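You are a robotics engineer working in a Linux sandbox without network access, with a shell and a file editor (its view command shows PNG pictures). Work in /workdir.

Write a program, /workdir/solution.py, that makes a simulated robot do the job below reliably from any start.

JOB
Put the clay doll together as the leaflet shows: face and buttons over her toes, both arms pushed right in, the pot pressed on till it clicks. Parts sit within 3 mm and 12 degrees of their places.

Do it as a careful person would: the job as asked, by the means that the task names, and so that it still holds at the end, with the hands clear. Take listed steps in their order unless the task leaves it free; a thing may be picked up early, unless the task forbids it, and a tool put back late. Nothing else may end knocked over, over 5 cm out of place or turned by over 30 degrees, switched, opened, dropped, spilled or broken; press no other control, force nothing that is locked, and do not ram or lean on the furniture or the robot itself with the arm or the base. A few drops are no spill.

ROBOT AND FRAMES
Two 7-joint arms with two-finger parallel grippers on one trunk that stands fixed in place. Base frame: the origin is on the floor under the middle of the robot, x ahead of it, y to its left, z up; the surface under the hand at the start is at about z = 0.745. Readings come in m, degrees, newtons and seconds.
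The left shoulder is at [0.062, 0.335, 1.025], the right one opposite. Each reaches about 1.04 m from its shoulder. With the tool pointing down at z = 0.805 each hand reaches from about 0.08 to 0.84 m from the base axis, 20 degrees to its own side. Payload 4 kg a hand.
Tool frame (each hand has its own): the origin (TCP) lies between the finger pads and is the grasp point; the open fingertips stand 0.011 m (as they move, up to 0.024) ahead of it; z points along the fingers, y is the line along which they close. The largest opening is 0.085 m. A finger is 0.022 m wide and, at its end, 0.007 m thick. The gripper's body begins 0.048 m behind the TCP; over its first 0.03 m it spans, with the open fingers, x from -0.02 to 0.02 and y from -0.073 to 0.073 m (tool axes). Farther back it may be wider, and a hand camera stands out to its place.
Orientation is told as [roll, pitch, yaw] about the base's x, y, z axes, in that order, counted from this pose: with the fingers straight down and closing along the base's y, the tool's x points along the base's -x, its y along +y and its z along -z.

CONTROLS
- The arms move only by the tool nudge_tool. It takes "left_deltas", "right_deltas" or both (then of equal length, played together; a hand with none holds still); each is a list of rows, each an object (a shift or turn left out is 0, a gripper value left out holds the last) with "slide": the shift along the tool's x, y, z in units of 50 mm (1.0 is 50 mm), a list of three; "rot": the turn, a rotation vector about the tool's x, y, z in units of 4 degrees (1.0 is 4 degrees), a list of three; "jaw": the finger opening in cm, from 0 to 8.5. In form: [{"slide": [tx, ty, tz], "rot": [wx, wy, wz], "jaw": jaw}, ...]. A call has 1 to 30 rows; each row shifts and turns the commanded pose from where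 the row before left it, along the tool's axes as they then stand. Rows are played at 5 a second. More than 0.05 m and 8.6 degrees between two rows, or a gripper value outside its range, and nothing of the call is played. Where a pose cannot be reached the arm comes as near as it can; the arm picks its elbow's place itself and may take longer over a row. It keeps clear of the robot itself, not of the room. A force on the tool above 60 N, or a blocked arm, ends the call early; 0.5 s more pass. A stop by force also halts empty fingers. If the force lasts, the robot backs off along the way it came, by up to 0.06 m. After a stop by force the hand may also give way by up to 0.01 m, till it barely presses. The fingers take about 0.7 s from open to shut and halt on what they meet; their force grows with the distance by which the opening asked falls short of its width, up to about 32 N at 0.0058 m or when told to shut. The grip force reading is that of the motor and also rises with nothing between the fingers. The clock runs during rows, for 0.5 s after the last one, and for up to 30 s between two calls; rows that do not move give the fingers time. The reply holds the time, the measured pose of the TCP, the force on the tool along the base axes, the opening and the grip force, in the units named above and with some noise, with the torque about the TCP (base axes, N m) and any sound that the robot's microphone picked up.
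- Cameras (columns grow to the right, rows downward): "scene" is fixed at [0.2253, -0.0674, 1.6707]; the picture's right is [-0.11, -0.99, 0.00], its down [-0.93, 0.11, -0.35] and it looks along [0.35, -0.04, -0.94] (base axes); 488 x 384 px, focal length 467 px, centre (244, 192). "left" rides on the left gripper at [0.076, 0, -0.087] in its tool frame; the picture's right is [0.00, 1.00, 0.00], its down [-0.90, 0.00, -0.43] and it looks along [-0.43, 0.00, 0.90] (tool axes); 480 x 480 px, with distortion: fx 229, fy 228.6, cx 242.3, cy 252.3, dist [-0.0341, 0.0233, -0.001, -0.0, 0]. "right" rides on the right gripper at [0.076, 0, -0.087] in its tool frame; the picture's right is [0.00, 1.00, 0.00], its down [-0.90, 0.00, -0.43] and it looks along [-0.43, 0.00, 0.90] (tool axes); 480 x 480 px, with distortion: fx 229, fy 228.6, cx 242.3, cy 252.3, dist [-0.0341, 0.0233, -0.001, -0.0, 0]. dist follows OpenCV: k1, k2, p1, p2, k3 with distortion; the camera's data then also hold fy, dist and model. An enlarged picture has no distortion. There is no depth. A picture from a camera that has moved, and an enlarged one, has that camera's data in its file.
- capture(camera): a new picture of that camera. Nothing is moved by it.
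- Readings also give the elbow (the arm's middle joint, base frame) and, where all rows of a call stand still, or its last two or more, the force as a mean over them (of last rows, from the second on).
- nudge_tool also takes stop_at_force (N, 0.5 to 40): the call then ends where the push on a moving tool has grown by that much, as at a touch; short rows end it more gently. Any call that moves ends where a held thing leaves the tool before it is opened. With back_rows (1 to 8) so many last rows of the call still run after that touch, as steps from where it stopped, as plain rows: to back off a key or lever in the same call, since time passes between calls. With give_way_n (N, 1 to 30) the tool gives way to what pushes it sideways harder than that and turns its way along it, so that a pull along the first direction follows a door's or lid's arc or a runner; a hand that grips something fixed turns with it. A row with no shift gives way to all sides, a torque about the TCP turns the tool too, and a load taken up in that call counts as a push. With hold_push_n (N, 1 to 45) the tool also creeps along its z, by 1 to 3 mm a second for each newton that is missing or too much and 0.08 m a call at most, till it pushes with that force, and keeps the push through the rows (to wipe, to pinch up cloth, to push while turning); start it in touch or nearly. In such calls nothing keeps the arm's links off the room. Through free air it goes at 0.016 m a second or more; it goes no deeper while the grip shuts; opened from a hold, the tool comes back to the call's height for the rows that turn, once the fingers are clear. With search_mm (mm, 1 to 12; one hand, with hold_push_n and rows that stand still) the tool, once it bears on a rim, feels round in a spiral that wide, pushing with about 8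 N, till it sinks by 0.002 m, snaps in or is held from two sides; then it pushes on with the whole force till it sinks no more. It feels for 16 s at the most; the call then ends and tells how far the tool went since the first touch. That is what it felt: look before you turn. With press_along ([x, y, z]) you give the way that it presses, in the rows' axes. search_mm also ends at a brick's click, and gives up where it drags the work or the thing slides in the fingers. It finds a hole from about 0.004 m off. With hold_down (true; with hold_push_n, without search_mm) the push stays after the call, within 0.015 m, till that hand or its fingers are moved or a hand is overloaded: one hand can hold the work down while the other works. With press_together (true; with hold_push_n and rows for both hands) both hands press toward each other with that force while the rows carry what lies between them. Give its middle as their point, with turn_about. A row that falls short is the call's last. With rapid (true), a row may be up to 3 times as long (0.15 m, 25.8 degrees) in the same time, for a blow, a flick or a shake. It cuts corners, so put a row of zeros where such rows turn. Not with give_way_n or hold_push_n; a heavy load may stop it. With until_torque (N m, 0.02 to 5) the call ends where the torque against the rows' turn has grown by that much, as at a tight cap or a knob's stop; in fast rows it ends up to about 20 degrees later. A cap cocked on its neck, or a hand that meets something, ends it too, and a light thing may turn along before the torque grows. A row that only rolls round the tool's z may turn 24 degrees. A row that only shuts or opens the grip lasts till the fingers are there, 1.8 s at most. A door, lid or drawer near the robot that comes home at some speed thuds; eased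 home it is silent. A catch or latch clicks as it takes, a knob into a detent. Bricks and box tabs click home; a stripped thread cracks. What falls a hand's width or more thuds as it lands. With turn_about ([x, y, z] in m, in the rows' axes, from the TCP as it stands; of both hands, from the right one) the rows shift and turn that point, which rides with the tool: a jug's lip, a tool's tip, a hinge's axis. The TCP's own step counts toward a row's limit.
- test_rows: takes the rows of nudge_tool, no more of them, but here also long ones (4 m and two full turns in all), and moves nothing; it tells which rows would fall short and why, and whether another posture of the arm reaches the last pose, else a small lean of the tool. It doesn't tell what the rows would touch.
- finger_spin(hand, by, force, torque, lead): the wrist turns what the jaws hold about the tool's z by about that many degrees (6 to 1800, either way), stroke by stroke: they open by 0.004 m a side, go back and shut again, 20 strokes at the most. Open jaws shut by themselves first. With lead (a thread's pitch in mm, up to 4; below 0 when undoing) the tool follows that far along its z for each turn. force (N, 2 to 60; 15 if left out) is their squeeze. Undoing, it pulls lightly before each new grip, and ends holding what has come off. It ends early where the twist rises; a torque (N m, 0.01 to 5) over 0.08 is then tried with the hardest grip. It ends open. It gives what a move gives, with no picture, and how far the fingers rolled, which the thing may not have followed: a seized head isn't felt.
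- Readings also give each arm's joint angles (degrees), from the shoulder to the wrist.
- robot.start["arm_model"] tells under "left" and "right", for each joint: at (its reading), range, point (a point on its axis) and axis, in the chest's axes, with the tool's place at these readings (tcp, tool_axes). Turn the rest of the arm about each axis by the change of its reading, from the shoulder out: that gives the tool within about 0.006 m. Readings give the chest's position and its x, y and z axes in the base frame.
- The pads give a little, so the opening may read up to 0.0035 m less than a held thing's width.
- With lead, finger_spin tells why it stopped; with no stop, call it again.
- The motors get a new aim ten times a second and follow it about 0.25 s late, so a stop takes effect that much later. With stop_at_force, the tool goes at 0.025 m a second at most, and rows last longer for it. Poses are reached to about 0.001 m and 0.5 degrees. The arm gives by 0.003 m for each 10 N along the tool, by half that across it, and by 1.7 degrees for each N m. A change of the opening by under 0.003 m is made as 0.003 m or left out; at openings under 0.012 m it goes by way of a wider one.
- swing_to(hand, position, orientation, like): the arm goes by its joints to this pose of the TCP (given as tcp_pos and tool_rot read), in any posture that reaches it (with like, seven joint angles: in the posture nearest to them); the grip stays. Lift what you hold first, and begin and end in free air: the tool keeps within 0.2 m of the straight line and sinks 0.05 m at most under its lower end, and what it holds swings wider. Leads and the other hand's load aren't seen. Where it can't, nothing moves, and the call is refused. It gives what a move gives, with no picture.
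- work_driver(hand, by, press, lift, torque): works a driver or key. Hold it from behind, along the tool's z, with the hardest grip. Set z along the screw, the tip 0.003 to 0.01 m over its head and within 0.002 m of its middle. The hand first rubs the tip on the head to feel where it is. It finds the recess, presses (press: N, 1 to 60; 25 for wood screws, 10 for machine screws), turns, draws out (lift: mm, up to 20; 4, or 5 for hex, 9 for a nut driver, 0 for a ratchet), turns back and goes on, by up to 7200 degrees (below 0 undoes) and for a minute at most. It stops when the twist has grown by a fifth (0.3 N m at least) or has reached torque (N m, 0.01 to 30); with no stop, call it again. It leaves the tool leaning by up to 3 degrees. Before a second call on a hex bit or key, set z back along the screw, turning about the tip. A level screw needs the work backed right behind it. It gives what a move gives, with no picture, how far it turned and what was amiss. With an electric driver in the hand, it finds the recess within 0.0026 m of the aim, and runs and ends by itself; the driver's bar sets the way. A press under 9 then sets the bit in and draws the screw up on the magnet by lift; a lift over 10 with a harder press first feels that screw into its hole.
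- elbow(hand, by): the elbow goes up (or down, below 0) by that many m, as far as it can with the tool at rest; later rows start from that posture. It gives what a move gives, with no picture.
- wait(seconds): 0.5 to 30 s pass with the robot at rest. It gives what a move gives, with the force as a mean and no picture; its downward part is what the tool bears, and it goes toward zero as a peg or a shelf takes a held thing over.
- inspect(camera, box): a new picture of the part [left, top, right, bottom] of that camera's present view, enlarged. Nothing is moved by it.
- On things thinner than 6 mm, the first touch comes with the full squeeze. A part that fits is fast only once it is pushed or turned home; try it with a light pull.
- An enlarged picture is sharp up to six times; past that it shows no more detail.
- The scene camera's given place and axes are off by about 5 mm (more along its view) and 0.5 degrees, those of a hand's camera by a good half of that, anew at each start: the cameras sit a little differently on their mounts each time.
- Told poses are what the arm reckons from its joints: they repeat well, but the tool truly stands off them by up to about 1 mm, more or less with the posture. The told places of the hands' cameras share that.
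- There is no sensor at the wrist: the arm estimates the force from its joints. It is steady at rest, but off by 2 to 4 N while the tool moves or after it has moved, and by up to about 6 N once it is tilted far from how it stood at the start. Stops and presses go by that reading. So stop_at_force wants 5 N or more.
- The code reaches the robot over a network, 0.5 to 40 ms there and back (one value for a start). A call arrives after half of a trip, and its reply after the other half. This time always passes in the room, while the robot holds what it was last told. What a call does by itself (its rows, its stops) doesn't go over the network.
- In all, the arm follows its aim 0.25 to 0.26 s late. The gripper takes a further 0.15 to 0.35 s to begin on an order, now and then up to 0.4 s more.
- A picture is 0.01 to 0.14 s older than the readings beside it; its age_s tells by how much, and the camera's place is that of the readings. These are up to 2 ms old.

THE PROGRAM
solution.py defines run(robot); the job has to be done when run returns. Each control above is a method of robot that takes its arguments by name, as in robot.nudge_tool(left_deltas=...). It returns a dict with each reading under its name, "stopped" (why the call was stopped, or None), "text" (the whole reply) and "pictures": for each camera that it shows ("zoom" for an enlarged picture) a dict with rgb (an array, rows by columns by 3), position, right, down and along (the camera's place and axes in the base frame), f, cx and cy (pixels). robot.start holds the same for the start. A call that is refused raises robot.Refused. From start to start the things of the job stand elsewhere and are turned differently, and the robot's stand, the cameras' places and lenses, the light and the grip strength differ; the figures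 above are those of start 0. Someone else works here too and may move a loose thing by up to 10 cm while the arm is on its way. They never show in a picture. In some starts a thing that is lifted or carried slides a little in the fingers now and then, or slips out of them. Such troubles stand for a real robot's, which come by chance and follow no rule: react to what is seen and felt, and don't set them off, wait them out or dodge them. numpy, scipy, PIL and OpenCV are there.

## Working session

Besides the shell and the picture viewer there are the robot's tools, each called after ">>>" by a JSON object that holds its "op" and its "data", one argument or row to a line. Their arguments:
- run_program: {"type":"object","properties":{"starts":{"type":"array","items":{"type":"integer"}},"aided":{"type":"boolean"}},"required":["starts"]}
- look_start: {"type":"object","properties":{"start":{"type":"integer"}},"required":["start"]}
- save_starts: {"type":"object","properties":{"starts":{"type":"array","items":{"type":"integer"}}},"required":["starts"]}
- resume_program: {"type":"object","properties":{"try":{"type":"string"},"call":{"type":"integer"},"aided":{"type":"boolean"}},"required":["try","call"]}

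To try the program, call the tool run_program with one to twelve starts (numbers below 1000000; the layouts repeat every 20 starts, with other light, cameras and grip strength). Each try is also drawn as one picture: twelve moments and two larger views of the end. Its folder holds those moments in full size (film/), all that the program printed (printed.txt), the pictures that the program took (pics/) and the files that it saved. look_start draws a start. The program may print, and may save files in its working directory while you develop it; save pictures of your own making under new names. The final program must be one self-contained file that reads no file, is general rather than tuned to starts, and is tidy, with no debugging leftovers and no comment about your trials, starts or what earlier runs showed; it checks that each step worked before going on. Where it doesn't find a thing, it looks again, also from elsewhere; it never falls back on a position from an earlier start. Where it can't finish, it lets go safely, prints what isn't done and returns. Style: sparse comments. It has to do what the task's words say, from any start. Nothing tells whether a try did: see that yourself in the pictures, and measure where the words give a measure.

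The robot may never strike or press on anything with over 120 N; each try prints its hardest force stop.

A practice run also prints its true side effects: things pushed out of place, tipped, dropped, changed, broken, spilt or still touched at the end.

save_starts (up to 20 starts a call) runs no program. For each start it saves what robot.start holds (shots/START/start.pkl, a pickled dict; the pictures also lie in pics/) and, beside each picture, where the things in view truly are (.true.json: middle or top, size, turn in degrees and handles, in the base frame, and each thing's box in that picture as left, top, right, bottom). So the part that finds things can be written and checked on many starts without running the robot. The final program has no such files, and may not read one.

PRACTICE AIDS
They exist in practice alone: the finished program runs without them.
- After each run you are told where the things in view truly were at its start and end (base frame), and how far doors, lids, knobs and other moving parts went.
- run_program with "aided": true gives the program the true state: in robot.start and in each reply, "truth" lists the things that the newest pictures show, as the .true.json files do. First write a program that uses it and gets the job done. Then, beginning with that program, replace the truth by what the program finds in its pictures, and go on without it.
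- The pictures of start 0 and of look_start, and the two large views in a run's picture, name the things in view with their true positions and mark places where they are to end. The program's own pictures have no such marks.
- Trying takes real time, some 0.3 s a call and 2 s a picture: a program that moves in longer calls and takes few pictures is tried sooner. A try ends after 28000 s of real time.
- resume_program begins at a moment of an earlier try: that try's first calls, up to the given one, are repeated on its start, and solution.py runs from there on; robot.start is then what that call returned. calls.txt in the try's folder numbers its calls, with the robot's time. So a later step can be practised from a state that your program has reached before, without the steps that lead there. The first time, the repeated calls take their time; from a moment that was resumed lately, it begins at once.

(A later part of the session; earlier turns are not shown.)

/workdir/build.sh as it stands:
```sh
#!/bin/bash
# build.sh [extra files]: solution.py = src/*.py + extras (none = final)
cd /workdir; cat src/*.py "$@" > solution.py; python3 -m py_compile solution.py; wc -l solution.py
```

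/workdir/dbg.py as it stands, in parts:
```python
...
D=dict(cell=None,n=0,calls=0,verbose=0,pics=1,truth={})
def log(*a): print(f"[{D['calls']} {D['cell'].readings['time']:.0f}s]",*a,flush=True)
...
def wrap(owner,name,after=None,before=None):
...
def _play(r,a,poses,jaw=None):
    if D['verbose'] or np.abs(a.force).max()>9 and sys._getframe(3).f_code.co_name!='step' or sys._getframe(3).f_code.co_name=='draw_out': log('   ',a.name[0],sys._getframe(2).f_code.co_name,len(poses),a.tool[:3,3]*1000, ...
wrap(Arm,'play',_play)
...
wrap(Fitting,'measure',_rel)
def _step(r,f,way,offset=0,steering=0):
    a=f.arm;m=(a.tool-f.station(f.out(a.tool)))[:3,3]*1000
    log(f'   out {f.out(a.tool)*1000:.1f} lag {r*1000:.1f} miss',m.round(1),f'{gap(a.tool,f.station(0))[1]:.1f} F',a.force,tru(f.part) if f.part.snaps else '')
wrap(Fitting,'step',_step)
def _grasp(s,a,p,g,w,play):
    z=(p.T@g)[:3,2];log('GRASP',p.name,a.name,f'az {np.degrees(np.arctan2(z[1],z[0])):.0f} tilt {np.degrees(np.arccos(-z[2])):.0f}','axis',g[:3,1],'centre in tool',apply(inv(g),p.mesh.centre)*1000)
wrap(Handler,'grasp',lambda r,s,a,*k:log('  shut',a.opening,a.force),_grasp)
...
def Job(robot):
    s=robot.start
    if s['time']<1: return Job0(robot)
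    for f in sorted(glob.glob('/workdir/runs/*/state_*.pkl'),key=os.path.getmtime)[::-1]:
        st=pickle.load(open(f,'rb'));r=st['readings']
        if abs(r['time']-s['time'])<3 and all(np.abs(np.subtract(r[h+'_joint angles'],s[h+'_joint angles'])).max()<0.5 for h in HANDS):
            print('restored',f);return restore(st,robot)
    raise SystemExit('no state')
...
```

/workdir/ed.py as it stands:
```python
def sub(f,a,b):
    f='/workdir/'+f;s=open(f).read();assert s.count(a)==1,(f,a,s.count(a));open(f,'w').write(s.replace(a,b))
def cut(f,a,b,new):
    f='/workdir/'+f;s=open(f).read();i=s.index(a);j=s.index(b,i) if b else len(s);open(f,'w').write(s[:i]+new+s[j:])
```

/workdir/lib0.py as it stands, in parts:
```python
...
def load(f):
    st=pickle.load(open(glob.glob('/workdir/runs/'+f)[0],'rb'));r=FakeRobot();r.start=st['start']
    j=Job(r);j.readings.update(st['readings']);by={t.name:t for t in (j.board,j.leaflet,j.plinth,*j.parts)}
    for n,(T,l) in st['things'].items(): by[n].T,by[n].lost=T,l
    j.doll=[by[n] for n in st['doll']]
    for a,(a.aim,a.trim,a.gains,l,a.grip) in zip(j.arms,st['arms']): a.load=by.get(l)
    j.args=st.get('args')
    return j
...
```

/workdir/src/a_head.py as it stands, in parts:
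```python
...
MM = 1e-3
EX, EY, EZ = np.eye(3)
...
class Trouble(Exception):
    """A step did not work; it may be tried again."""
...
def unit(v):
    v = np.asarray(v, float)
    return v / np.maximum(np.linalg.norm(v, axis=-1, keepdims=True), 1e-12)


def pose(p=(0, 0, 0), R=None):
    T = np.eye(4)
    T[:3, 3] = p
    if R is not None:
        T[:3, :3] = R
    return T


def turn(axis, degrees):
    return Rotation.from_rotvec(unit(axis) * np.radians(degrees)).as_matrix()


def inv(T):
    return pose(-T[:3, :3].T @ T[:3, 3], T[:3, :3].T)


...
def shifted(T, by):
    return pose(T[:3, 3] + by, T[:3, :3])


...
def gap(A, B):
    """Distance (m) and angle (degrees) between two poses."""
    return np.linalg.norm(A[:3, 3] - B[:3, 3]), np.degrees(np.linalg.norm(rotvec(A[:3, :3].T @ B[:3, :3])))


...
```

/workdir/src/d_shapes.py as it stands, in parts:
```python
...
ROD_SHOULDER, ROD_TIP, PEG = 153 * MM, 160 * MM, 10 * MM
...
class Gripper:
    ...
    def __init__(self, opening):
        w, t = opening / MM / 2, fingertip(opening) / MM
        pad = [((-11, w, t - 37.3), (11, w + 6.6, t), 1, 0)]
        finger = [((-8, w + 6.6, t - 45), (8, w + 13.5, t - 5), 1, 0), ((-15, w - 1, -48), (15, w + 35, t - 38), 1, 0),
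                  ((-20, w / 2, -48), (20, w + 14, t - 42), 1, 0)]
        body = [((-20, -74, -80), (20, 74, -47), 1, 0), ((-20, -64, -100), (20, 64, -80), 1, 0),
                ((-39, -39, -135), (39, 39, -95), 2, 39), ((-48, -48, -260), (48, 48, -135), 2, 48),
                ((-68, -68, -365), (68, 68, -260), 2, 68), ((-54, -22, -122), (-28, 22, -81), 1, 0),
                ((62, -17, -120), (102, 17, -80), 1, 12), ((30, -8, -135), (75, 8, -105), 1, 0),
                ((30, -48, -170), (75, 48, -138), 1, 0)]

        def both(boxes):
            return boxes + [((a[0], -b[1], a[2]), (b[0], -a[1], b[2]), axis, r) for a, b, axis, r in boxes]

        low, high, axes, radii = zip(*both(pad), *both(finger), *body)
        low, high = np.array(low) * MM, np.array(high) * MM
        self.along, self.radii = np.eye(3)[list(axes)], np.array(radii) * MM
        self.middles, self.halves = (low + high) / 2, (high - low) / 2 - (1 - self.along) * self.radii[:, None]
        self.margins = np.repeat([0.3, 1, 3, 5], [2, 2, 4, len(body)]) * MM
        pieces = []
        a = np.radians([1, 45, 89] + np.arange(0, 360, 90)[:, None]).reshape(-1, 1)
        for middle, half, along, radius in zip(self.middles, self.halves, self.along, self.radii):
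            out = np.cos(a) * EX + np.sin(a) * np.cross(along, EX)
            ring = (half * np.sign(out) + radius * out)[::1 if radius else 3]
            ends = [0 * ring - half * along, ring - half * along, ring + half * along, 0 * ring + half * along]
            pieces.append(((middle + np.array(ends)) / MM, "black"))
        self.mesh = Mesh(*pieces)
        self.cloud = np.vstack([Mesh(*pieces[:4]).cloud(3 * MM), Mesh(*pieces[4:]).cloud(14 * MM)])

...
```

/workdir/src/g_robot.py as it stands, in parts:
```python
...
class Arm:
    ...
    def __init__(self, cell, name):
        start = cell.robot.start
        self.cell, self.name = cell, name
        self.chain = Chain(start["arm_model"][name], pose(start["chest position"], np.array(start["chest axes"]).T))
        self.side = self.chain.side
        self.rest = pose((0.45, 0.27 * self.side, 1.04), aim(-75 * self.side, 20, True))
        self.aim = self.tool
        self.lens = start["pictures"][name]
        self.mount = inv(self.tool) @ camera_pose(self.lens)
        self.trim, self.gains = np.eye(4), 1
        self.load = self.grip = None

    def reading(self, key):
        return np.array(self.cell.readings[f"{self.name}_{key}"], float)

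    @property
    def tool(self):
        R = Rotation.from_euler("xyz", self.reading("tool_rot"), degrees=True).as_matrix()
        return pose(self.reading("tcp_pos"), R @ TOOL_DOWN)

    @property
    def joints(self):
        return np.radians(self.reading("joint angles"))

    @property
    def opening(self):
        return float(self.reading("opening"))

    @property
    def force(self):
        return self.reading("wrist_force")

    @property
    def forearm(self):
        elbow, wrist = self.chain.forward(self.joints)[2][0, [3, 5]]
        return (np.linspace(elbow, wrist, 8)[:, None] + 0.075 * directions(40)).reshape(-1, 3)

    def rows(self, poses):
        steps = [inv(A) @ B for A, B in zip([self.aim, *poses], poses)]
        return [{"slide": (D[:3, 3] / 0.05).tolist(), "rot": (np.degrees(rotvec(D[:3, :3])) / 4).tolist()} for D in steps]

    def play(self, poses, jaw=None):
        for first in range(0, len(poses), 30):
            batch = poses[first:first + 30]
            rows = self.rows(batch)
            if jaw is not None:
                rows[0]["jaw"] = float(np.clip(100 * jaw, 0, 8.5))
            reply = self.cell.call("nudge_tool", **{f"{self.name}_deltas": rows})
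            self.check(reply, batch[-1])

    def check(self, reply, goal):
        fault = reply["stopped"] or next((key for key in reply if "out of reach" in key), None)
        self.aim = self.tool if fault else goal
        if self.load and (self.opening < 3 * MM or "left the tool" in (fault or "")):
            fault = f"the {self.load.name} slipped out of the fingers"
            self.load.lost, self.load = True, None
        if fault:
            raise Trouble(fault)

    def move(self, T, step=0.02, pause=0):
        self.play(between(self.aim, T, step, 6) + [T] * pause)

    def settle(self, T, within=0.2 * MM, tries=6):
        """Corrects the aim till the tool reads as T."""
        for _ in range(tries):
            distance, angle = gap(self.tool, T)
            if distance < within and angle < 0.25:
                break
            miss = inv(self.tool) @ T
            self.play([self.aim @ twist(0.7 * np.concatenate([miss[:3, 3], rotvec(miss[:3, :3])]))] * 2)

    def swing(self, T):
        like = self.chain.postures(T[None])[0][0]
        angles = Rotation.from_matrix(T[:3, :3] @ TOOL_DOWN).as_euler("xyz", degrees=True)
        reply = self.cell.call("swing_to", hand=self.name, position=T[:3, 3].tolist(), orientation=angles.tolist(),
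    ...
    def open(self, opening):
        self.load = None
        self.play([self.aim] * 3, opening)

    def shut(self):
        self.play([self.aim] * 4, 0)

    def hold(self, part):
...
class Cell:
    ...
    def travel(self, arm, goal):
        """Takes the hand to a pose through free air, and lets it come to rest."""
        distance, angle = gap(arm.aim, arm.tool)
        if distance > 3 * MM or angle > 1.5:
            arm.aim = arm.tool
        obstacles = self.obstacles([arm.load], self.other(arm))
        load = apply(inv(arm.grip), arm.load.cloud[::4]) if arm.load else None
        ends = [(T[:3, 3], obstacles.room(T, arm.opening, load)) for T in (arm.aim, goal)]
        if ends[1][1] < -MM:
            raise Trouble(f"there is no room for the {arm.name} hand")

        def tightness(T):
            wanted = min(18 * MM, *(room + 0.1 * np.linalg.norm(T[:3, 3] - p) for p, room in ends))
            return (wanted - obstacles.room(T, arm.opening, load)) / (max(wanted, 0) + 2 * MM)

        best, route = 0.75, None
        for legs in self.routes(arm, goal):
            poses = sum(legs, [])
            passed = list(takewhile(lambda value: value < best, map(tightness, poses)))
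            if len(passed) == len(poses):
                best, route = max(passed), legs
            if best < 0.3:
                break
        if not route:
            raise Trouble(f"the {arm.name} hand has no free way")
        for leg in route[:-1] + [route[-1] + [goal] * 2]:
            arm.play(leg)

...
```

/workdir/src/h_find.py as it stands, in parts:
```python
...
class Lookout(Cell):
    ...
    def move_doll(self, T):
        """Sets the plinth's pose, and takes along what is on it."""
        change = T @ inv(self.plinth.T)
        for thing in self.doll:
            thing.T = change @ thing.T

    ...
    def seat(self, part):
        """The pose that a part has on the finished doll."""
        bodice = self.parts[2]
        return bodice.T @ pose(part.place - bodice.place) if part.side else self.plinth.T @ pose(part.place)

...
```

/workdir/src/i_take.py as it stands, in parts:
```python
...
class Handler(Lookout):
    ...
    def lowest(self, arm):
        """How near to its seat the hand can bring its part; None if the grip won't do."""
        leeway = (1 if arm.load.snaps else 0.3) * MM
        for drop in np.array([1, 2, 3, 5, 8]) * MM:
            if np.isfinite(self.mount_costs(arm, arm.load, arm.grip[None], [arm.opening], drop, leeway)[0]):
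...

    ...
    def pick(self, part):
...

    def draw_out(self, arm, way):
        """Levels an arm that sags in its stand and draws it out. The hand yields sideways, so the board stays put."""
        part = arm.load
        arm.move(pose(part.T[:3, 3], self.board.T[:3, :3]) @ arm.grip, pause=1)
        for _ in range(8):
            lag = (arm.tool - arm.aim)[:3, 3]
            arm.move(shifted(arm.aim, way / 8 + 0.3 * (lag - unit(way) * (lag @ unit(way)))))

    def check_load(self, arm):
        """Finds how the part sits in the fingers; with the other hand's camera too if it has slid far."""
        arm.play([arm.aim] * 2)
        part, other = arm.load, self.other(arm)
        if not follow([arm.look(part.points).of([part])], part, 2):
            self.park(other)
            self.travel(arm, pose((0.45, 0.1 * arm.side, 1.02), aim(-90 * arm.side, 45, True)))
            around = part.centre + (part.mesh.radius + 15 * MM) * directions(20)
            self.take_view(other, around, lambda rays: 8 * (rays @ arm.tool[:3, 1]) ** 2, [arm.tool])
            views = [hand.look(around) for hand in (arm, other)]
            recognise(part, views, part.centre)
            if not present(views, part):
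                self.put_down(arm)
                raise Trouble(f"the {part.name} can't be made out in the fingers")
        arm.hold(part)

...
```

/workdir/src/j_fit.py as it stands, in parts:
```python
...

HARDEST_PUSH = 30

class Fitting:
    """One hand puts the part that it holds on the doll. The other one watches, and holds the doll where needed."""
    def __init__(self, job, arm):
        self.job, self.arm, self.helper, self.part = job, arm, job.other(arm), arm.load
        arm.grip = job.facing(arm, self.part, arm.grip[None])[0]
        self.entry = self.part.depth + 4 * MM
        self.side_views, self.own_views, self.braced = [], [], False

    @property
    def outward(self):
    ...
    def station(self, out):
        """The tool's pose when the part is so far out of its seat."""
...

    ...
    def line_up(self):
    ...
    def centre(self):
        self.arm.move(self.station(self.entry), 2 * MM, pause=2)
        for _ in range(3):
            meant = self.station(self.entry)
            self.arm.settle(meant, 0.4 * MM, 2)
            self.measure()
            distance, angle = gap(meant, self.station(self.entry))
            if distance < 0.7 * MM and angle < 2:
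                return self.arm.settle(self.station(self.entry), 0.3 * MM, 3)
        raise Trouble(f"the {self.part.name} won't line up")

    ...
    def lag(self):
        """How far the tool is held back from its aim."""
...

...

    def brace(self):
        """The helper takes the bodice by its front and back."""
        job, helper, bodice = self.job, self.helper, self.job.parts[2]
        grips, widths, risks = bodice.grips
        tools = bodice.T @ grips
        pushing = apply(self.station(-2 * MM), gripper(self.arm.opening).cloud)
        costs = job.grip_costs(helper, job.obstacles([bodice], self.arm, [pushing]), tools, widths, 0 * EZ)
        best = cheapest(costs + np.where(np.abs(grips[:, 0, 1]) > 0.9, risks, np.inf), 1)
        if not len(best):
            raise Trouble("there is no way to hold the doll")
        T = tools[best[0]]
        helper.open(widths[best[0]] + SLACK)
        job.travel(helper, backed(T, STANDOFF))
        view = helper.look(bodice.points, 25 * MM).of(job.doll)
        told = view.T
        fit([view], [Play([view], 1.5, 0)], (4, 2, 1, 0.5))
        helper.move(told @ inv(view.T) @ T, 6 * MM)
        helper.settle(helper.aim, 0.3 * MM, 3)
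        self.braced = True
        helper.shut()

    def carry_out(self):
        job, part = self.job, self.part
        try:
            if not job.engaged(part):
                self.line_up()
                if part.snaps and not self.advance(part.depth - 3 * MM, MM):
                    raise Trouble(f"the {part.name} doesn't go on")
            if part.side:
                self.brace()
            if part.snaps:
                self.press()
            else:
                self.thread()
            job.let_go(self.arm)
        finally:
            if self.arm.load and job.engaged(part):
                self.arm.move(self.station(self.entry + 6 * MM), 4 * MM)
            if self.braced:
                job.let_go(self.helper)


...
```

```bash
cd /workdir; cat > /tmp/e.py <<'EOF'
from ed import *
sub('src/d_shapes.py','((-20, w / 2, -48)','((-20, w / 2 + 3.5, -48)')
sub('src/g_robot.py','if distance > 3 * MM or angle > 1.5:','if distance > 8 * MM or angle > 3:')
cut('src/i_take.py','    def draw_out(self','    def check_load','''    def draw_out(self, arm, way):
        """Levels an arm that sags in its stand and draws it out. The hand yields sideways, so the board stays put."""
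        level = pose(arm.load.T[:3, 3], self.board.T[:3, :3])
        arm.move(level @ inv(arm.load.T) @ arm.aim)
        for _ in range(8):
            force = arm.force - arm.free_force
            arm.move(shifted(arm.aim, way / 8 + 0.1 * MM * (force - unit(way) * (force @ unit(way)))))

''')
sub('src/g_robot.py','''    def shut(self):
''','''    def shut(self):
        self.free_force = self.force
''')
sub('src/g_robot.py','self.load = self.grip = None','self.load = self.grip = self.free_force = None')
cut('src/j_fit.py','    @property\n    def lag(self','    def brace','''    @property
    def push(self):
        return (self.arm.force - self.free_force) @ self.outward

    @property
    def out(self):
        return (self.arm.tool - self.station(0))[:3, 3] @ self.outward

    def step(self, way, offset=0, steering=0.5):
        """Goes in by a way, steering the tool's reading onto the part's line."""
        arm, outward = self.arm, self.outward
        miss = (self.station(self.out) - arm.tool)[:3, 3] + offset
        arm.move(shifted(arm.aim, steering * miss - way * outward), 4 * MM)

    def advance(self, end, step, offset=0):
        """Goes in till the part is so far out of its seat. False where it is held back."""
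        for _ in range(60):
            if self.out < end + 0.5 * MM:
                return True
            self.step(min(self.out - end, step), offset)
            if self.push > 5:
                break
        return False

    def thread(self):
        """Lowers the part over the rod. Where it catches on the square shoulder, it is tried a little aside."""
        shoulder, end = ROD_SHOULDER - self.part.place[2], self.job.lowest(self.arm) or 8 * MM
        for k in range(12):
            offset = turn(EZ, 137.5 * k) @ EX * 0.3 * MM * np.sqrt(k)
            if self.advance(shoulder - 5 * MM, 1.2 * MM, offset):
                self.advance(end, 8 * MM, offset)
            if self.out < end + 1.5 * MM:
                return
            self.step(-5 * MM, offset)
        raise Trouble(f"the {self.part.name} catches on the rod")

    def press(self):
        """Pushes the part on till it clicks, and eases off."""
        clicks = self.job.clicks
        for _ in range(30):
            if self.job.clicks > clicks or self.push > HARDEST_PUSH:
                break
            self.step(MM, steering=0)
        self.step(MM, steering=0)
        self.ease_off()

    def ease_off(self):
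        for _ in range(6):
            if self.push > 2:
                self.step(-0.45 * MM * self.push, steering=0)

''')
sub('src/j_fit.py','''self.braced = [], [], False
''','''self.braced = [], [], False
        self.free_force = arm.free_force
''')
sub('src/j_fit.py','''                return self.arm.settle(self.station(self.entry), 0.3 * MM, 3)
''','''                before = self.arm.force
                self.arm.settle(self.station(self.entry), 0.3 * MM, 3)
                self.free_force = (before + self.arm.force) / 2
                return
''')
sub('src/j_fit.py','''                if part.snaps and not self.advance(part.depth - 3 * MM, MM):
                    raise Trouble(f"the {part.name} doesn't go on")
''','''                if part.snaps:
                    self.advance(part.depth - (1.5 if part.side else 4) * MM, MM)
''')
cut('dbg.py','def _step(','wrap(Fitting,\'step\'','''def _step(r,f,way,offset=0,steering=0):
    a=f.arm;m=(a.tool-f.station(f.out))[:3,3]*1000;x=''
    if f.part.side and D['truth']:
        b,p=D['truth']['doll bodice'],D['truth'][f.part.name];x=f"bod {(b['centre']-f.job.parts[2].centre)*1000} t{b['tilt']} rel {np.subtract(p['centre'],b['centre'])*1000} H {f.helper.force}"
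    log(f'   out {f.out*1000:.1f} push {f.push:.1f} miss',m.round(1),f'{gap(a.tool,f.station(0))[1]:.1f} F',a.force,x)
''')
EOF
./py /tmp/e.py; cat > exp.py <<'EOF'
def press(self):
    a=self.arm;last=np.zeros(3)
    for k in range(40):
        d=turn(self.outward,100*k)@EZ*1.0*MM
        a.move(shifted(a.aim,d-last));last=d
        self.step(0.8*MM,steering=0)
        if self.push>24: break
    self.ease_off()
    for k in range(12):
        self.step(-1.5*MM,steering=0)
    raise SystemExit
Fitting.press=press
def run(robot):
    j=Job(robot);a=j.pick(j.parts[7]);j.check_load(a);f=Fitting(j,a);f.line_up();f.advance(8.5*MM,MM);f.brace();f.press()
EOF
./build.sh dbg.py exp.py
```

```text
1925 solution.py
```

>>> {"op": "resume_program", "data": {
  "try": "015_start0",
  "call": 550,
  "aided": true
}}

```text
start 0: the program ran to its end; ended at 883 s after 156 calls; force stops 0; side effects: dl bodice is still touched; dl arm up is still touched; picture: runs/019_start0/film.png
truly, at the start (base frame, m): doll skirt middle [0.628, 0.04, 0.788], turned -90.0 degrees; doll belt middle [0.523, 0.12, 0.767], turned -90.0 degrees; doll bodice middle [0.628, 0.12, 0.779], turned -90.0 degrees; doll necklace middle [0.523, 0.04, 0.766], turned -90.0 degrees; doll head middle [0.48, -0.193, 0.772], turned 12.0 degrees; head pad middle [0.523, -0.29, 0.766], turned -90.0 degrees; raised arm middle [0.628, -0.264, 0.83], turned -90.0 degrees; lowered arm middle [0.62, -0.303, 0.789], turned -90.0 degrees; doll pot middle [0.681, -0.128, 0.767], turned -16.0 degrees; doll plinth middle [0.578, -0.085, 0.835], turned -90.0 degrees; doll board middle [0.578, -0.085, 0.778], turned -90.0 degrees
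truly, at the end (base frame, m): doll skirt middle [0.578, -0.086, 0.797], turned -92.0 degrees; doll belt middle [0.577, -0.083, 0.826], turned -91.0 degrees; doll bodice middle [0.576, -0.082, 0.846], turned -91.0 degrees; doll necklace middle [0.576, -0.081, 0.865], turned -91.0 degrees; doll head middle [0.58, -0.079, 0.886], turned -91.0 degrees; head pad middle [0.575, -0.078, 0.906], turned -91.0 degrees; raised arm middle [0.576, -0.055, 0.878], turned -91.0 degrees; doll pot middle [0.574, -0.076, 0.923], turned -16.0 degrees; doll plinth middle [0.577, -0.083, 0.838], turned -92.0 degrees; doll board middle [0.578, -0.085, 0.778], turned -90.0 degrees; doll leaflet middle [0.854, -0.045, 0.878], turned -82.0 degrees; orange t-shirt middle [0.721, 0.355, 0.777], its own corners (two of the hem, then the upper outer ends) [[0.642, 0.35, 0.746], [0.714, 0.358, 0.746], [0.77, 0.256, 0.746], [0.666, 0.432, 0.746]], the middle of its top edge [0.805, 0.332, 0.75], 20% lying open
]     l move 1 [581.2 -55.3 861.6] off [ 4.23 12.36  1.34] 0.5 F [-2.5 19.1  2.8] w 0.0137
[690 872s]    out -10.7 push 20.3 miss [ 2.5 -0.   0.6] 0.8 F [-2.6 20.2  3.1] bod [  2.28 -11.19   0.48] t0 rel [ 0. 24. 34.] H [  1.6 -12.9   2.3]
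[691 873s]    out -9.1 push 9.4 miss [ 2.  -0.   0.2] 0.6 F [0.3 9.3 0.6] bod [ 1.28 -9.19  0.48] t0 rel [ 1. 24. 33.] H [  1.1 -10.1   1.9]
[692 874s]    out -8.2 push 5.3 miss [ 1.4 -0.   0.3] 0.6 F [ 1.3  5.2 -0.5] bod [ 0.28 -8.19  0.48] t0 rel [ 1. 24. 33.] H [ 0.5 -9.1  2.9]
[693 874s]    out -6.8 push 3.3 miss [ 1.  -0.   0.8] 0.5 F [ 1.4  3.2 -0.7] bod [ 0.28 -7.19  1.48] t0 rel [ 1. 24. 33.] H [-0.3 -9.4  2.4]
[694 875s]    out -6.1 push 0.8 miss [ 0.9 -0.   0.9] 0.6 F [1.9 0.7 1.1] bod [ 0.28 -6.19  1.48] t0 rel [ 0. 24. 33.] H [ 0.6 -8.2  3.2]
[695 876s]    out -5.4 push -0.1 miss [ 0.6 -0.   1.2] 0.6 F [ 1.9 -0.2  0.8] bod [ 0.28 -6.19  1.48] t0 rel [ 0. 25. 33.] H [ 1.4 -7.3  4.1]
[696 876s]    out -4.8 push -1.2 miss [ 0.5 -0.   1. ] 0.6 F [ 1.4 -1.3  1.5] bod [ 0.28 -5.19  1.48] t0 rel [ 0. 25. 33.] H [ 1.9 -6.   3.9]
[697 877s]    out -3.6 push -2.7 miss [-0.1  0.   1.4] 0.7 F [ 2.6 -2.8  1.9] bod [-0.72 -4.19  2.48] t1 rel [ 0. 25. 32.] H [ 0.  -4.1  4.3]
[698 878s]    out -3.1 push -3.8 miss [-0.2  0.   1.1] 0.7 F [ 2.5 -3.9  1.5] bod [-0.72 -3.19  2.48] t1 rel [ 0. 25. 32.] H [ 0.2 -3.4  4.4]
[699 878s]    out -1.9 push -4.6 miss [-0.2  0.   1.1] 0.7 F [ 2.2 -4.7  1.7] bod [-0.72 -2.19  2.48] t1 rel [ 0. 25. 32.] H [-0.1 -2.9  4.4]
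[700 879s]    out -1.2 push -5.6 miss [-0.7  0.   1.4] 0.7 F [ 2.6 -5.7  1.9] bod [-1.72 -1.19  2.48] t2 rel [ 1. 25. 33.] H [-1.9 -0.9  3.9]
[701 880s]    out -0.7 push -6.3 miss [-0.7  0.   1.4] 0.7 F [ 2.  -6.4  1.6] bod [-1.72 -1.19  2.48] t2 rel [ 1. 25. 33.] H [-1.6 -0.4  3.9]
[702 881s]    out 0.3 push -7.5 miss [-0.8  0.   1.6] 0.8 F [ 2.2 -7.6  1.7] bod [-1.72 -0.19  2.48] t2 rel [ 0. 25. 33.] H [-1.  -0.5  3.9]
[703 881s]    out 1.4 push -8.2 miss [-1.5  0.   1.4] 0.8 F [ 2.2 -8.3  1.5] bod [-1.72  0.81  2.48] t2 rel [ 0. 25. 33.] H [-0.9  0.4  3.2]
[704 882s]    out 2.0 push -8.8 miss [-1.7  0.   1.5] 0.9 F [ 2.7 -8.9  2. ] bod [-1.72  0.81  2.48] t2 rel [ 0. 26. 33.] H [-1.7  2.1  3.3]
[705 883s]    out 3.2 push -9.6 miss [-2.2  0.   1.8] 0.9 F [ 2.6 -9.7  1. ] bod [-2.72  1.81  3.48] t3 rel [ 0. 26. 32.] H [-1.6  2.6  4.7]
[706 883s]    out 4.9 push -9.8 miss [-2.6  0.   1.6] 0.9 F [ 2.6 -9.9  1.1] bod [-2.72  2.81  3.48] t3 rel [ 0. 27. 32.] H [-0.4  4.   4.6]
```

```bash
cd /workdir; ./lg 019 550 735 "travel|present|Trying|REL" | sed -E 's/miss [^]]*\] [0-9.]+ //; s/l move . [^]]*\]//' | grep -v -E " off .*" | head -50| cut -c1-140; ./lg 019 562 570 | sed -E 's/.*off//'
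```

```text
[550 720s] GRASP raised arm left az -88 tilt 38 axis [-1. -0. -0.] centre in tool [23.12 0. -1.28]
[561 754s] shut 0.0137 [1.2 -1.1 -2.4]
[593 790s] out 13.1 push 0.8 F [0.9 0.7 -2.3] bod [-0.72 -0.19 0.48] t0 rel [0. 37. 33.] H [0.7 -2.7 -1.4]
[594 790s] out 12.1 push 0.9 F [0.3 0.8 -3.] bod [-0.72 -0.19 0.48] t0 rel [1. 35. 34.] H [0.6 -2.9 -1.4]
[595 791s] out 11.0 push 0.9 F [0.8 0.8 -2.3] bod [-0.72 -0.19 0.48] t0 rel [0. 34. 33.] H [0.6 -2.8 -1.6]
[596 792s] out 10.1 push 0.6 F [0.7 0.5 -2.5] bod [-0.72 -0.19 0.48] t0 rel [1. 33. 34.] H [0.8 -2.6 -1.6]
[597 792s] out 9.1 push 1.3 F [0.7 1.2 -2.1] bod [-0.72 -0.19 0.48] t0 rel [1. 33. 33.] H [0.8 -2.9 -1.4]
[598 793s] out 9.1 push 1.3 F [0.8 1.2 -2.2] bod [-0.72 -0.19 0.48] t0 rel [1. 33. 33.] H [0.8 -2.8 -1.4]
[599 794s] out 8.1 push 1.3 F [0.5 1.2 -0.7] bod [-0.72 -0.19 0.48] t0 rel [1. 32. 33.] H [0.7 -2.7 -1.4]
[610 815s] braced 0.0235 [0.6 -0.9 -1.8] [0. 0.5 -0.6]
[612 817s] out 8.0 push 2.5 F [0.4 2.4 -4.1] bod [-0.72 -0.19 0.48] t0 rel [0. 32. 33.] H [-0.2 -1.7 -1.1]
[614 818s] out 7.6 push 4.1 F [-1.4 4. -1.5] bod [-0.72 -1.19 0.48] t0 rel [1. 32. 33.] H [2.8 -1.2 0.2]
[616 819s] out 7.4 push 5.4 F [-1. 5.3 -0.2] bod [-0.72 -1.19 0.48] t0 rel [1. 32. 33.] H [2.9 -1.4 0.]
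[618 821s] out 7.0 push 4.3 F [0.6 4.2 -2.6] bod [-0.72 -1.19 0.48] t0 rel [0. 32. 33.] H [1.9 -1.9 0.5]
[620 822s] out 6.2 push 6.9 F [-1.6 6.8 -2.2] bod [-0.72 -2.19 0.48] t0 rel [1. 32. 34.] H [3. -2.5 0.9]
[622 824s] out 6.0 push 7.4 F [-2.3 7.3 1.] bod [-0.72 -2.19 0.48] t0 rel [1. 32. 33.] H [3.1 -2.4 1.]
[624 825s] out 5.9 push 6.3 F [-0.1 6.2 -0.7] bod [-0.72 -2.19 0.48] t0 rel [1. 32. 33.] H [2.6 -2.6 1.1]
[626 826s] out 5.4 push 7.3 F [-0.6 7.2 -1.8] bod [-0.72 -2.19 0.48] t0 rel [1. 31. 34.] H [2.8 -2.8 1.4]
[628 828s] out 4.8 push 8.3 F [-2.1 8.2 -0.6] bod [-0.72 -3.19 0.48] t0 rel [1. 31. 33.] H [3.6 -2.8 1.1]
[630 829s] out 4.3 push 9.2 F [-1.8 9.1 0.7] bod [0.28 -3.19 0.48] t0 rel [0. 31. 33.] H [3.5 -3.1 1.2]
[632 831s] out 3.8 push 9.2 F [-0.4 9.1 -0.4] bod [-0.72 -3.19 0.48] t0 rel [1. 31. 33.] H [3. -3.6 1.2]
[634 832s] out 3.2 push 9.7 F [-1.4 9.6 -1.7] bod [0.28 -4.19 0.48] t0 rel [0. 31. 34.] H [3. -4.4 1.7]
[636 834s] out 2.2 push 10.7 F [-3.2 10.6 1.7] bod [0.28 -4.19 0.48] t0 rel [1. 30. 34.] H [2.7 -5.1 2.2]
[638 835s] out 2.1 push 10.1 F [-1.2 10. 1.1] bod [0.28 -4.19 0.48] t0 rel [0. 30. 33.] H [2.3 -5.1 2.]
[640 836s] out 1.8 push 10.5 F [-0.6 10.4 0.2] bod [-0.72 -4.19 0.48] t0 rel [1. 30. 34.] H [1.9 -5.9 2.2]
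[642 838s] out 1.3 push 11.2 F [-2. 11.1 0.2] bod [0.28 -5.19 0.48] t0 rel [1. 30. 34.] H [2.2 -6.3 2.6]
[644 839s] out 0.8 push 12.3 F [-2.8 12.2 2.8] bod [0.28 -5.19 0.48] t0 rel [1. 30. 33.] H [2.7 -6.4 2.6]
[646 841s] out 0.3 push 12.3 F [-1.6 12.2 1.6] bod [0.28 -5.19 0.48] t0 rel [1. 29. 33.] H [2.3 -6.9 2.6]
[648 842s] out -1.0 push 10.7 F [-1.7 10.6 0.1] bod [0.28 -5.19 0.48] t0 rel [1. 28. 34.] H [2.3 -6.6 1.6]
[650 843s] out -1.4 push 11.8 F [-2.6 11.7 1.8] bod [0.28 -6.19 0.48] t0 rel [1. 28. 33.] H [2.5 -6.9 1.7]
[652 845s] out -1.7 push 12.8 F [-1.7 12.7 3.4] bod [0.28 -6.19 0.48] t0 rel [1. 28. 33.] H [2.2 -7.1 1.3]
[654 846s] out -2.2 push 11.9 F [-0.9 11.8 0.4] bod [0.28 -6.19 0.48] t0 rel [1. 28. 33.] H [2.1 -7.6 1.8]
[656 848s] out -2.6 push 13.5 F [-2.2 13.4 1.2] bod [0.28 -6.19 0.48] t0 rel [1. 27. 34.] H [2.3 -8.1 1.6]
[658 849s] out -2.9 push 14.5 F [-3.2 14.4 3.8] bod [1.28 -7.19 0.48] t0 rel [0. 28. 33.] H [2.6 -8.3 1.9]
[660 850s] out -3.6 push 14.9 F [-2. 14.8 2.7] bod [1.28 -7.19 0.48] t0 rel [0. 28. 33.] H [2.2 -8.8 1.8]
[662 852s] out -6.0 push 12.7 F [-1.1 12.6 0.7] bod [0.28 -7.19 0.48] t0 rel [1. 25. 33.] H [2.6 -7.1 3.]
[664 853s] out -6.2 push 13.3 F [-2.4 13.2 2.2] bod [1.28 -7.19 0.48] t0 rel [0. 25. 33.] H [3. -7. 2.9]
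[666 855s] out -6.5 push 15.1 F [-3. 15. 4.] bod [1.28 -7.19 0.48] t0 rel [0. 25. 33.] H [3.1 -7.3 3.]
[668 856s] out -6.9 push 14.1 F [-1.6 14. 2.1] bod [0.28 -7.19 0.48] t0 rel [1. 24. 33.] H [2.8 -7.6 2.9]
[670 858s] out -7.3 push 14.7 F [-2.5 14.6 1.] bod [1.28 -8.19 0.48] t0 rel [0. 25. 33.] H [2.7 -8.1 3.3]
[672 859s] out -7.9 push 16.8 F [-4.1 16.7 4.3] bod [1.28 -8.19 0.48] t0 rel [0. 24. 33.] H [3.1 -8.5 3.3]
[674 860s] out -8.0 push 16.3 F [-2.9 16.2 3.8] bod [1.28 -8.19 0.48] t0 rel [0. 24. 33.] H [3. -8.6 3.4]
[676 862s] out -8.4 push 16.9 F [-2.6 16.8 2.8] bod [1.28 -8.19 0.48] t0 rel [0. 24. 33.] H [2.8 -9.2 3.6]
[678 863s] out -8.9 push 17.7 F [-4.4 17.6 3.] bod [1.28 -9.19 0.48] t0 rel [1. 24. 34.] H [2.4 -10.2 3.9]
[680 864s] out -9.1 push 18.8 F [-3.6 18.7 4.8] bod [1.28 -9.19 0.48] t0 rel [1. 24. 33.] H [2.3 -10.3 3.4]
[682 866s] out -9.2 push 18.3 F [-2.4 18.2 4.1] bod [1.28 -9.19 0.48] t0 rel [1. 24. 33.] H [2. -10.6 3.9]
[684 867s] out -10.0 push 19.7 F [-3.6 19.6 3.7] bod [1.28 -10.19 0.48] t0 rel [1. 24. 34.] H [2.2 -11.6 3.9]
[686 869s] out -10.4 push 20.5 F [-5.7 20.5 4.9] bod [2.28 -10.19 0.48] t0 rel [1. 24. 34.] H [2.2 -12.8 2.9]
[688 870s] out -10.4 push 20.2 F [-3.8 20.1 5.3] bod [2.28 -10.19 0.48] t0 rel [0. 24. 33.] H [2.2 -12.2 2.3]
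[690 872s] out -10.7 push 20.3 F [-2.6 20.2 3.1] bod [2.28 -11.19 0.48] t0 rel [0. 24. 34.] H [1.6 -12.9 2.3]
 [1.01 -1.27 1.81] 0.3 F [1.9 -1.1 -0.8] w 0.0137
 [1.12 -0.85 1.67] 0.4 F [1.5 -2.1 -1.3] w 0.0137
 [1.17 -0.72 1.58] 0.4 F [1.4 -2.2 -1.8] w 0.0137
 [1.34 -1.2 1.44] 0.4 F [1.5 -2.5 -1.6] w 0.0137
 [1.29 -0.77 1.48] 0.4 F [1. -2.8 -1.7] w 0.0137
 [1.39 -0.45 1.33] 0.4 F [1.1 -3.2 -2.2] w 0.0137
 [0.68 -1.22 1.53] 0.4 F [1.7 -2.9 -2.4] w 0.0137
 [0.61 -1. 1.75] 0.4 F [1.4 -2.7 -2.5] w 0.0137
 [0.97 -1.07 1.98] 0.4 F [1.2 -2.7 -2.9] w 0.0137
```

```bash
cd /workdir
cat > /tmp/e.py <<'EOF'
from ed import *
cut('src/j_fit.py','    def press(self','    def brace','''    def press(self):
        """Pushes the pot on till it clicks, and eases off."""
        self.advance(self.part.depth - 4 * MM, MM)
        clicks = self.job.clicks
        for _ in range(30):
            if self.job.clicks > clicks or self.push > HARDEST_PUSH:
                break
            self.step(MM, steering=0)
        self.step(MM, steering=0)
        for _ in range(6):
            if self.push > 2:
                self.step(-0.45 * MM * self.push, steering=0)

    def squeeze(self):
        """Pushes an arm in against the helper till the hands have closed in by the whole way, and eases off."""
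        job, helper = self.job, self.helper

        def close_in(way):
            before = helper.tool
            self.step(way, steering=0)
            helper.move(shifted(helper.aim, 0.6 * way * self.outward))
            job.move_doll(shifted(job.plinth.T, (helper.tool - before)[:3, 3] * [1, 1, 0]))

        for _ in range(25):
            close_in(1.5 * MM)
            if self.push > (18 if self.out < -MM else HARDEST_PUSH):
                break
        for _ in range(8):
            if self.push > 2:
                close_in(-0.3 * MM * self.push)

''')
sub('src/j_fit.py','''                if part.snaps:
                    self.advance(part.depth - (1.5 if part.side else 4) * MM, MM)
            if part.side:
                self.brace()
            if part.snaps:
''','''            if part.side:
                self.advance(PEG - 1.5 * MM, MM)
                self.brace()
                self.squeeze()
            elif part.snaps:
''')
sub('src/j_fit.py','HARDEST_PUSH = 30','HARDEST_PUSH = 32')
sub('dbg.py'," or sys._getframe(3).f_code.co_name=='draw_out'"," or sys._getframe(3).f_code.co_name=='draw_out' and np.abs(a.force).max()>4.5")
sub('dbg.py',"co_name!='step'","co_name not in('step','close_in')")
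# keep the tool's echo of the log short
open('/workdir/dbg.py','a').write('''run0=run
def run(robot):
    t=time.time();out=sys.stdout;sys.stdout=open('log.txt','w')
    try: run0(robot)
    except Exception: traceback.print_exc(file=sys.stdout);raise
    finally:
        sys.stdout.close();sys.stdout=out
        print(' | '.join(l.strip()[:70].replace('Trying again: ','') for l in open('log.txt') if l[0] not in '[ ')[-500:],f'{time.time()-t:.0f}s')
''')
sub('lg','printed.txt','log.txt')
EOF
./py /tmp/e.py; ./build.sh dbg.py
```

```text
1935 solution.py
```

>>> {"op": "resume_program", "data": {
  "try": "015_start0",
  "call": 550,
  "aided": true
}}

```text
start 0: the program ran to its end; ended at 1016 s after 225 calls; force stops 0; side effects: none; picture: runs/020_start0/film.png
truly, at the start (base frame, m): doll skirt middle [0.628, 0.04, 0.788], turned -90.0 degrees; doll belt middle [0.523, 0.12, 0.767], turned -90.0 degrees; doll bodice middle [0.628, 0.12, 0.779], turned -90.0 degrees; doll necklace middle [0.523, 0.04, 0.766], turned -90.0 degrees; doll head middle [0.48, -0.193, 0.772], turned 12.0 degrees; head pad middle [0.523, -0.29, 0.766], turned -90.0 degrees; raised arm middle [0.628, -0.264, 0.83], turned -90.0 degrees; lowered arm middle [0.62, -0.303, 0.789], turned -90.0 degrees; doll pot middle [0.681, -0.128, 0.767], turned -16.0 degrees; doll plinth middle [0.578, -0.085, 0.835], turned -90.0 degrees; doll board middle [0.578, -0.085, 0.778], turned -90.0 degrees
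truly, at the end (base frame, m): doll skirt middle [0.581, -0.085, 0.794], turned -89.0 degrees; doll belt middle [0.58, -0.085, 0.823], turned -89.0 degrees; doll bodice middle [0.58, -0.086, 0.843], turned -89.0 degrees; doll necklace middle [0.58, -0.086, 0.862], turned -89.0 degrees; doll head middle [0.585, -0.085, 0.883], turned -89.0 degrees; head pad middle [0.58, -0.085, 0.903], turned -89.0 degrees; raised arm middle [0.581, -0.061, 0.876], turned -91.0 degrees; lowered arm middle [0.573, -0.108, 0.835], turned -90.0 degrees; doll pot middle [0.58, -0.085, 0.92], turned -13.0 degrees; doll plinth middle [0.58, -0.085, 0.835], turned -89.0 degrees; doll board middle [0.578, -0.085, 0.778], turned -90.0 degrees; orange t-shirt middle [0.721, 0.355, 0.777], its own corners (two of the hem, then the upper outer ends) [[0.642, 0.35, 0.746], [0.714, 0.358, 0.746], [0.77, 0.256, 0.746], [0.666, 0.432, 0.746]], the middle of its top edge [0.805, 0.332, 0.75], 20% lying open
restored /workdir/runs/015_start0/state_550.pkl | The doll is together. 795s
```

```bash
cd /workdir; ./lg 020 550 935 "travel|present|Trying|REL" | sed -E 's/miss [^]]*\] [0-9.]+ //; s/ H .*//; s/F [^]]*\] //' | awk '!/ out /{print;next} {n++; if(n%2==0)print}' | head -60| cut -c1-140
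```

```text
[550 720s] GRASP raised arm left az -88 tilt 38 axis [-1. -0. -0.] centre in tool [23.12 0. -1.28]
[561 754s] shut 0.0137 [1.4 -2. -2.6]
[594 790s] out 11.5 push 0.9 bod [-0.57 -0.33 0.24] t0 rel [0. 35. 33.]
[596 792s] out 9.7 push 0.9 bod [-0.57 -0.33 0.24] t0 rel [1. 33. 33.]
[598 793s] out 9.0 push 1.8 bod [-0.57 -0.33 0.24] t0 rel [0. 33. 33.]
[610 815s] braced 0.0235 [-1.8 0.5 0.] [0.9 0.6 0.]
[611 816s] out 7.9 push 2.4 bod [-0.57 -1.33 0.24] t0 rel [0. 32. 33.]
[615 819s] out 7.5 push 5.8 bod [-0.67 -2.23 0.24] t0 rel [1. 33. 33.]
[619 822s] out 7.1 push 10.3 bod [-0.97 -2.13 0.24] t0 rel [1. 32. 33.]
[623 824s] out 6.9 push 13.9 bod [-0.87 -2.53 0.24] t0 rel [1. 33. 34.]
[627 827s] out 2.0 push 13.4 bod [-1.07 -2.33 0.24] t0 rel [1. 28. 33.]
[631 830s] out 0.6 push 15.2 bod [-0.57 -2.23 0.24] t0 rel [0. 27. 33.]
[635 833s] out -1.6 push 17.1 bod [-0.87 -1.43 0.24] t0 rel [1. 24. 33.]
[639 836s] out -0.2 push 12.4 bod [-0.27 -0.53 1.24] t0 rel [0. 25. 33.]
[643 839s] out -1.0 push 4.5 bod [-0.57 -1.63 1.24] t0 rel [0. 25. 33.]
[647 842s] out -1.5 push 1.8 bod [-1.27 -1.53 1.24] t0 rel [1. 25. 33.]
[659 865s] SEAT raised arm True [0.6 0.62 2.97]
[659 865s] === SAVED raised arm
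[659 865s] GRASP lowered arm right az 89 tilt 38 axis [1. 0. 0.] centre in tool [1.03 -6.7 31.74]
[671 891s] shut 0.0137 [-1.3 0.1 1.1]
[707 928s] out 11.6 push 2.5 bod [0.65 0.65 0.7] t0 rel [-7. -34. -8.]
[709 929s] out 10.3 push 1.0 bod [0.65 0.65 0.7] t0 rel [-8. -33. -8.]
[711 931s] out 8.5 push 2.4 bod [0.65 1.65 0.7] t1 rel [-7. -32. -8.]
[724 957s] braced 0.0235 [4.5 -2.8 0.7] [-3.4 0.6 -1.7]
[727 959s] out 7.2 push 4.5 bod [0.35 1.65 0.7] t0 rel [-7. -31. -8.]
[731 962s] out 7.2 push 8.1 bod [0.95 1.25 0.7] t0 rel [-7. -30. -8.]
[735 965s] out 6.0 push 10.8 bod [0.55 1.25 0.7] t0 rel [-7. -29. -8.]
[739 968s] out 4.5 push 14.5 bod [1.25 1.15 0.7] t0 rel [-8. -28. -8.]
[743 971s] out 3.4 push 17.3 bod [0.85 1.25 0.7] t0 rel [-7. -27. -8.]
[747 973s] out -0.3 push 14.8 bod [0.35 0.45 0.7] t0 rel [-7. -22. -8.]
[751 976s] out -1.3 push 18.1 bod [1.05 1.45 0.7] t0 rel [-8. -22. -8.]
[755 979s] out -0.3 push 8.7 bod [1.35 0.05 0.7] t0 rel [-8. -22. -8.]
[759 982s] out -0.4 push 2.1 bod [0.95 0.75 0.7] t0 rel [-8. -22. -8.]
[772 1008s] SEAT lowered arm True [0.47 0.22 1.11]
[772 1008s] === SAVED lowered arm
The doll is together.
```

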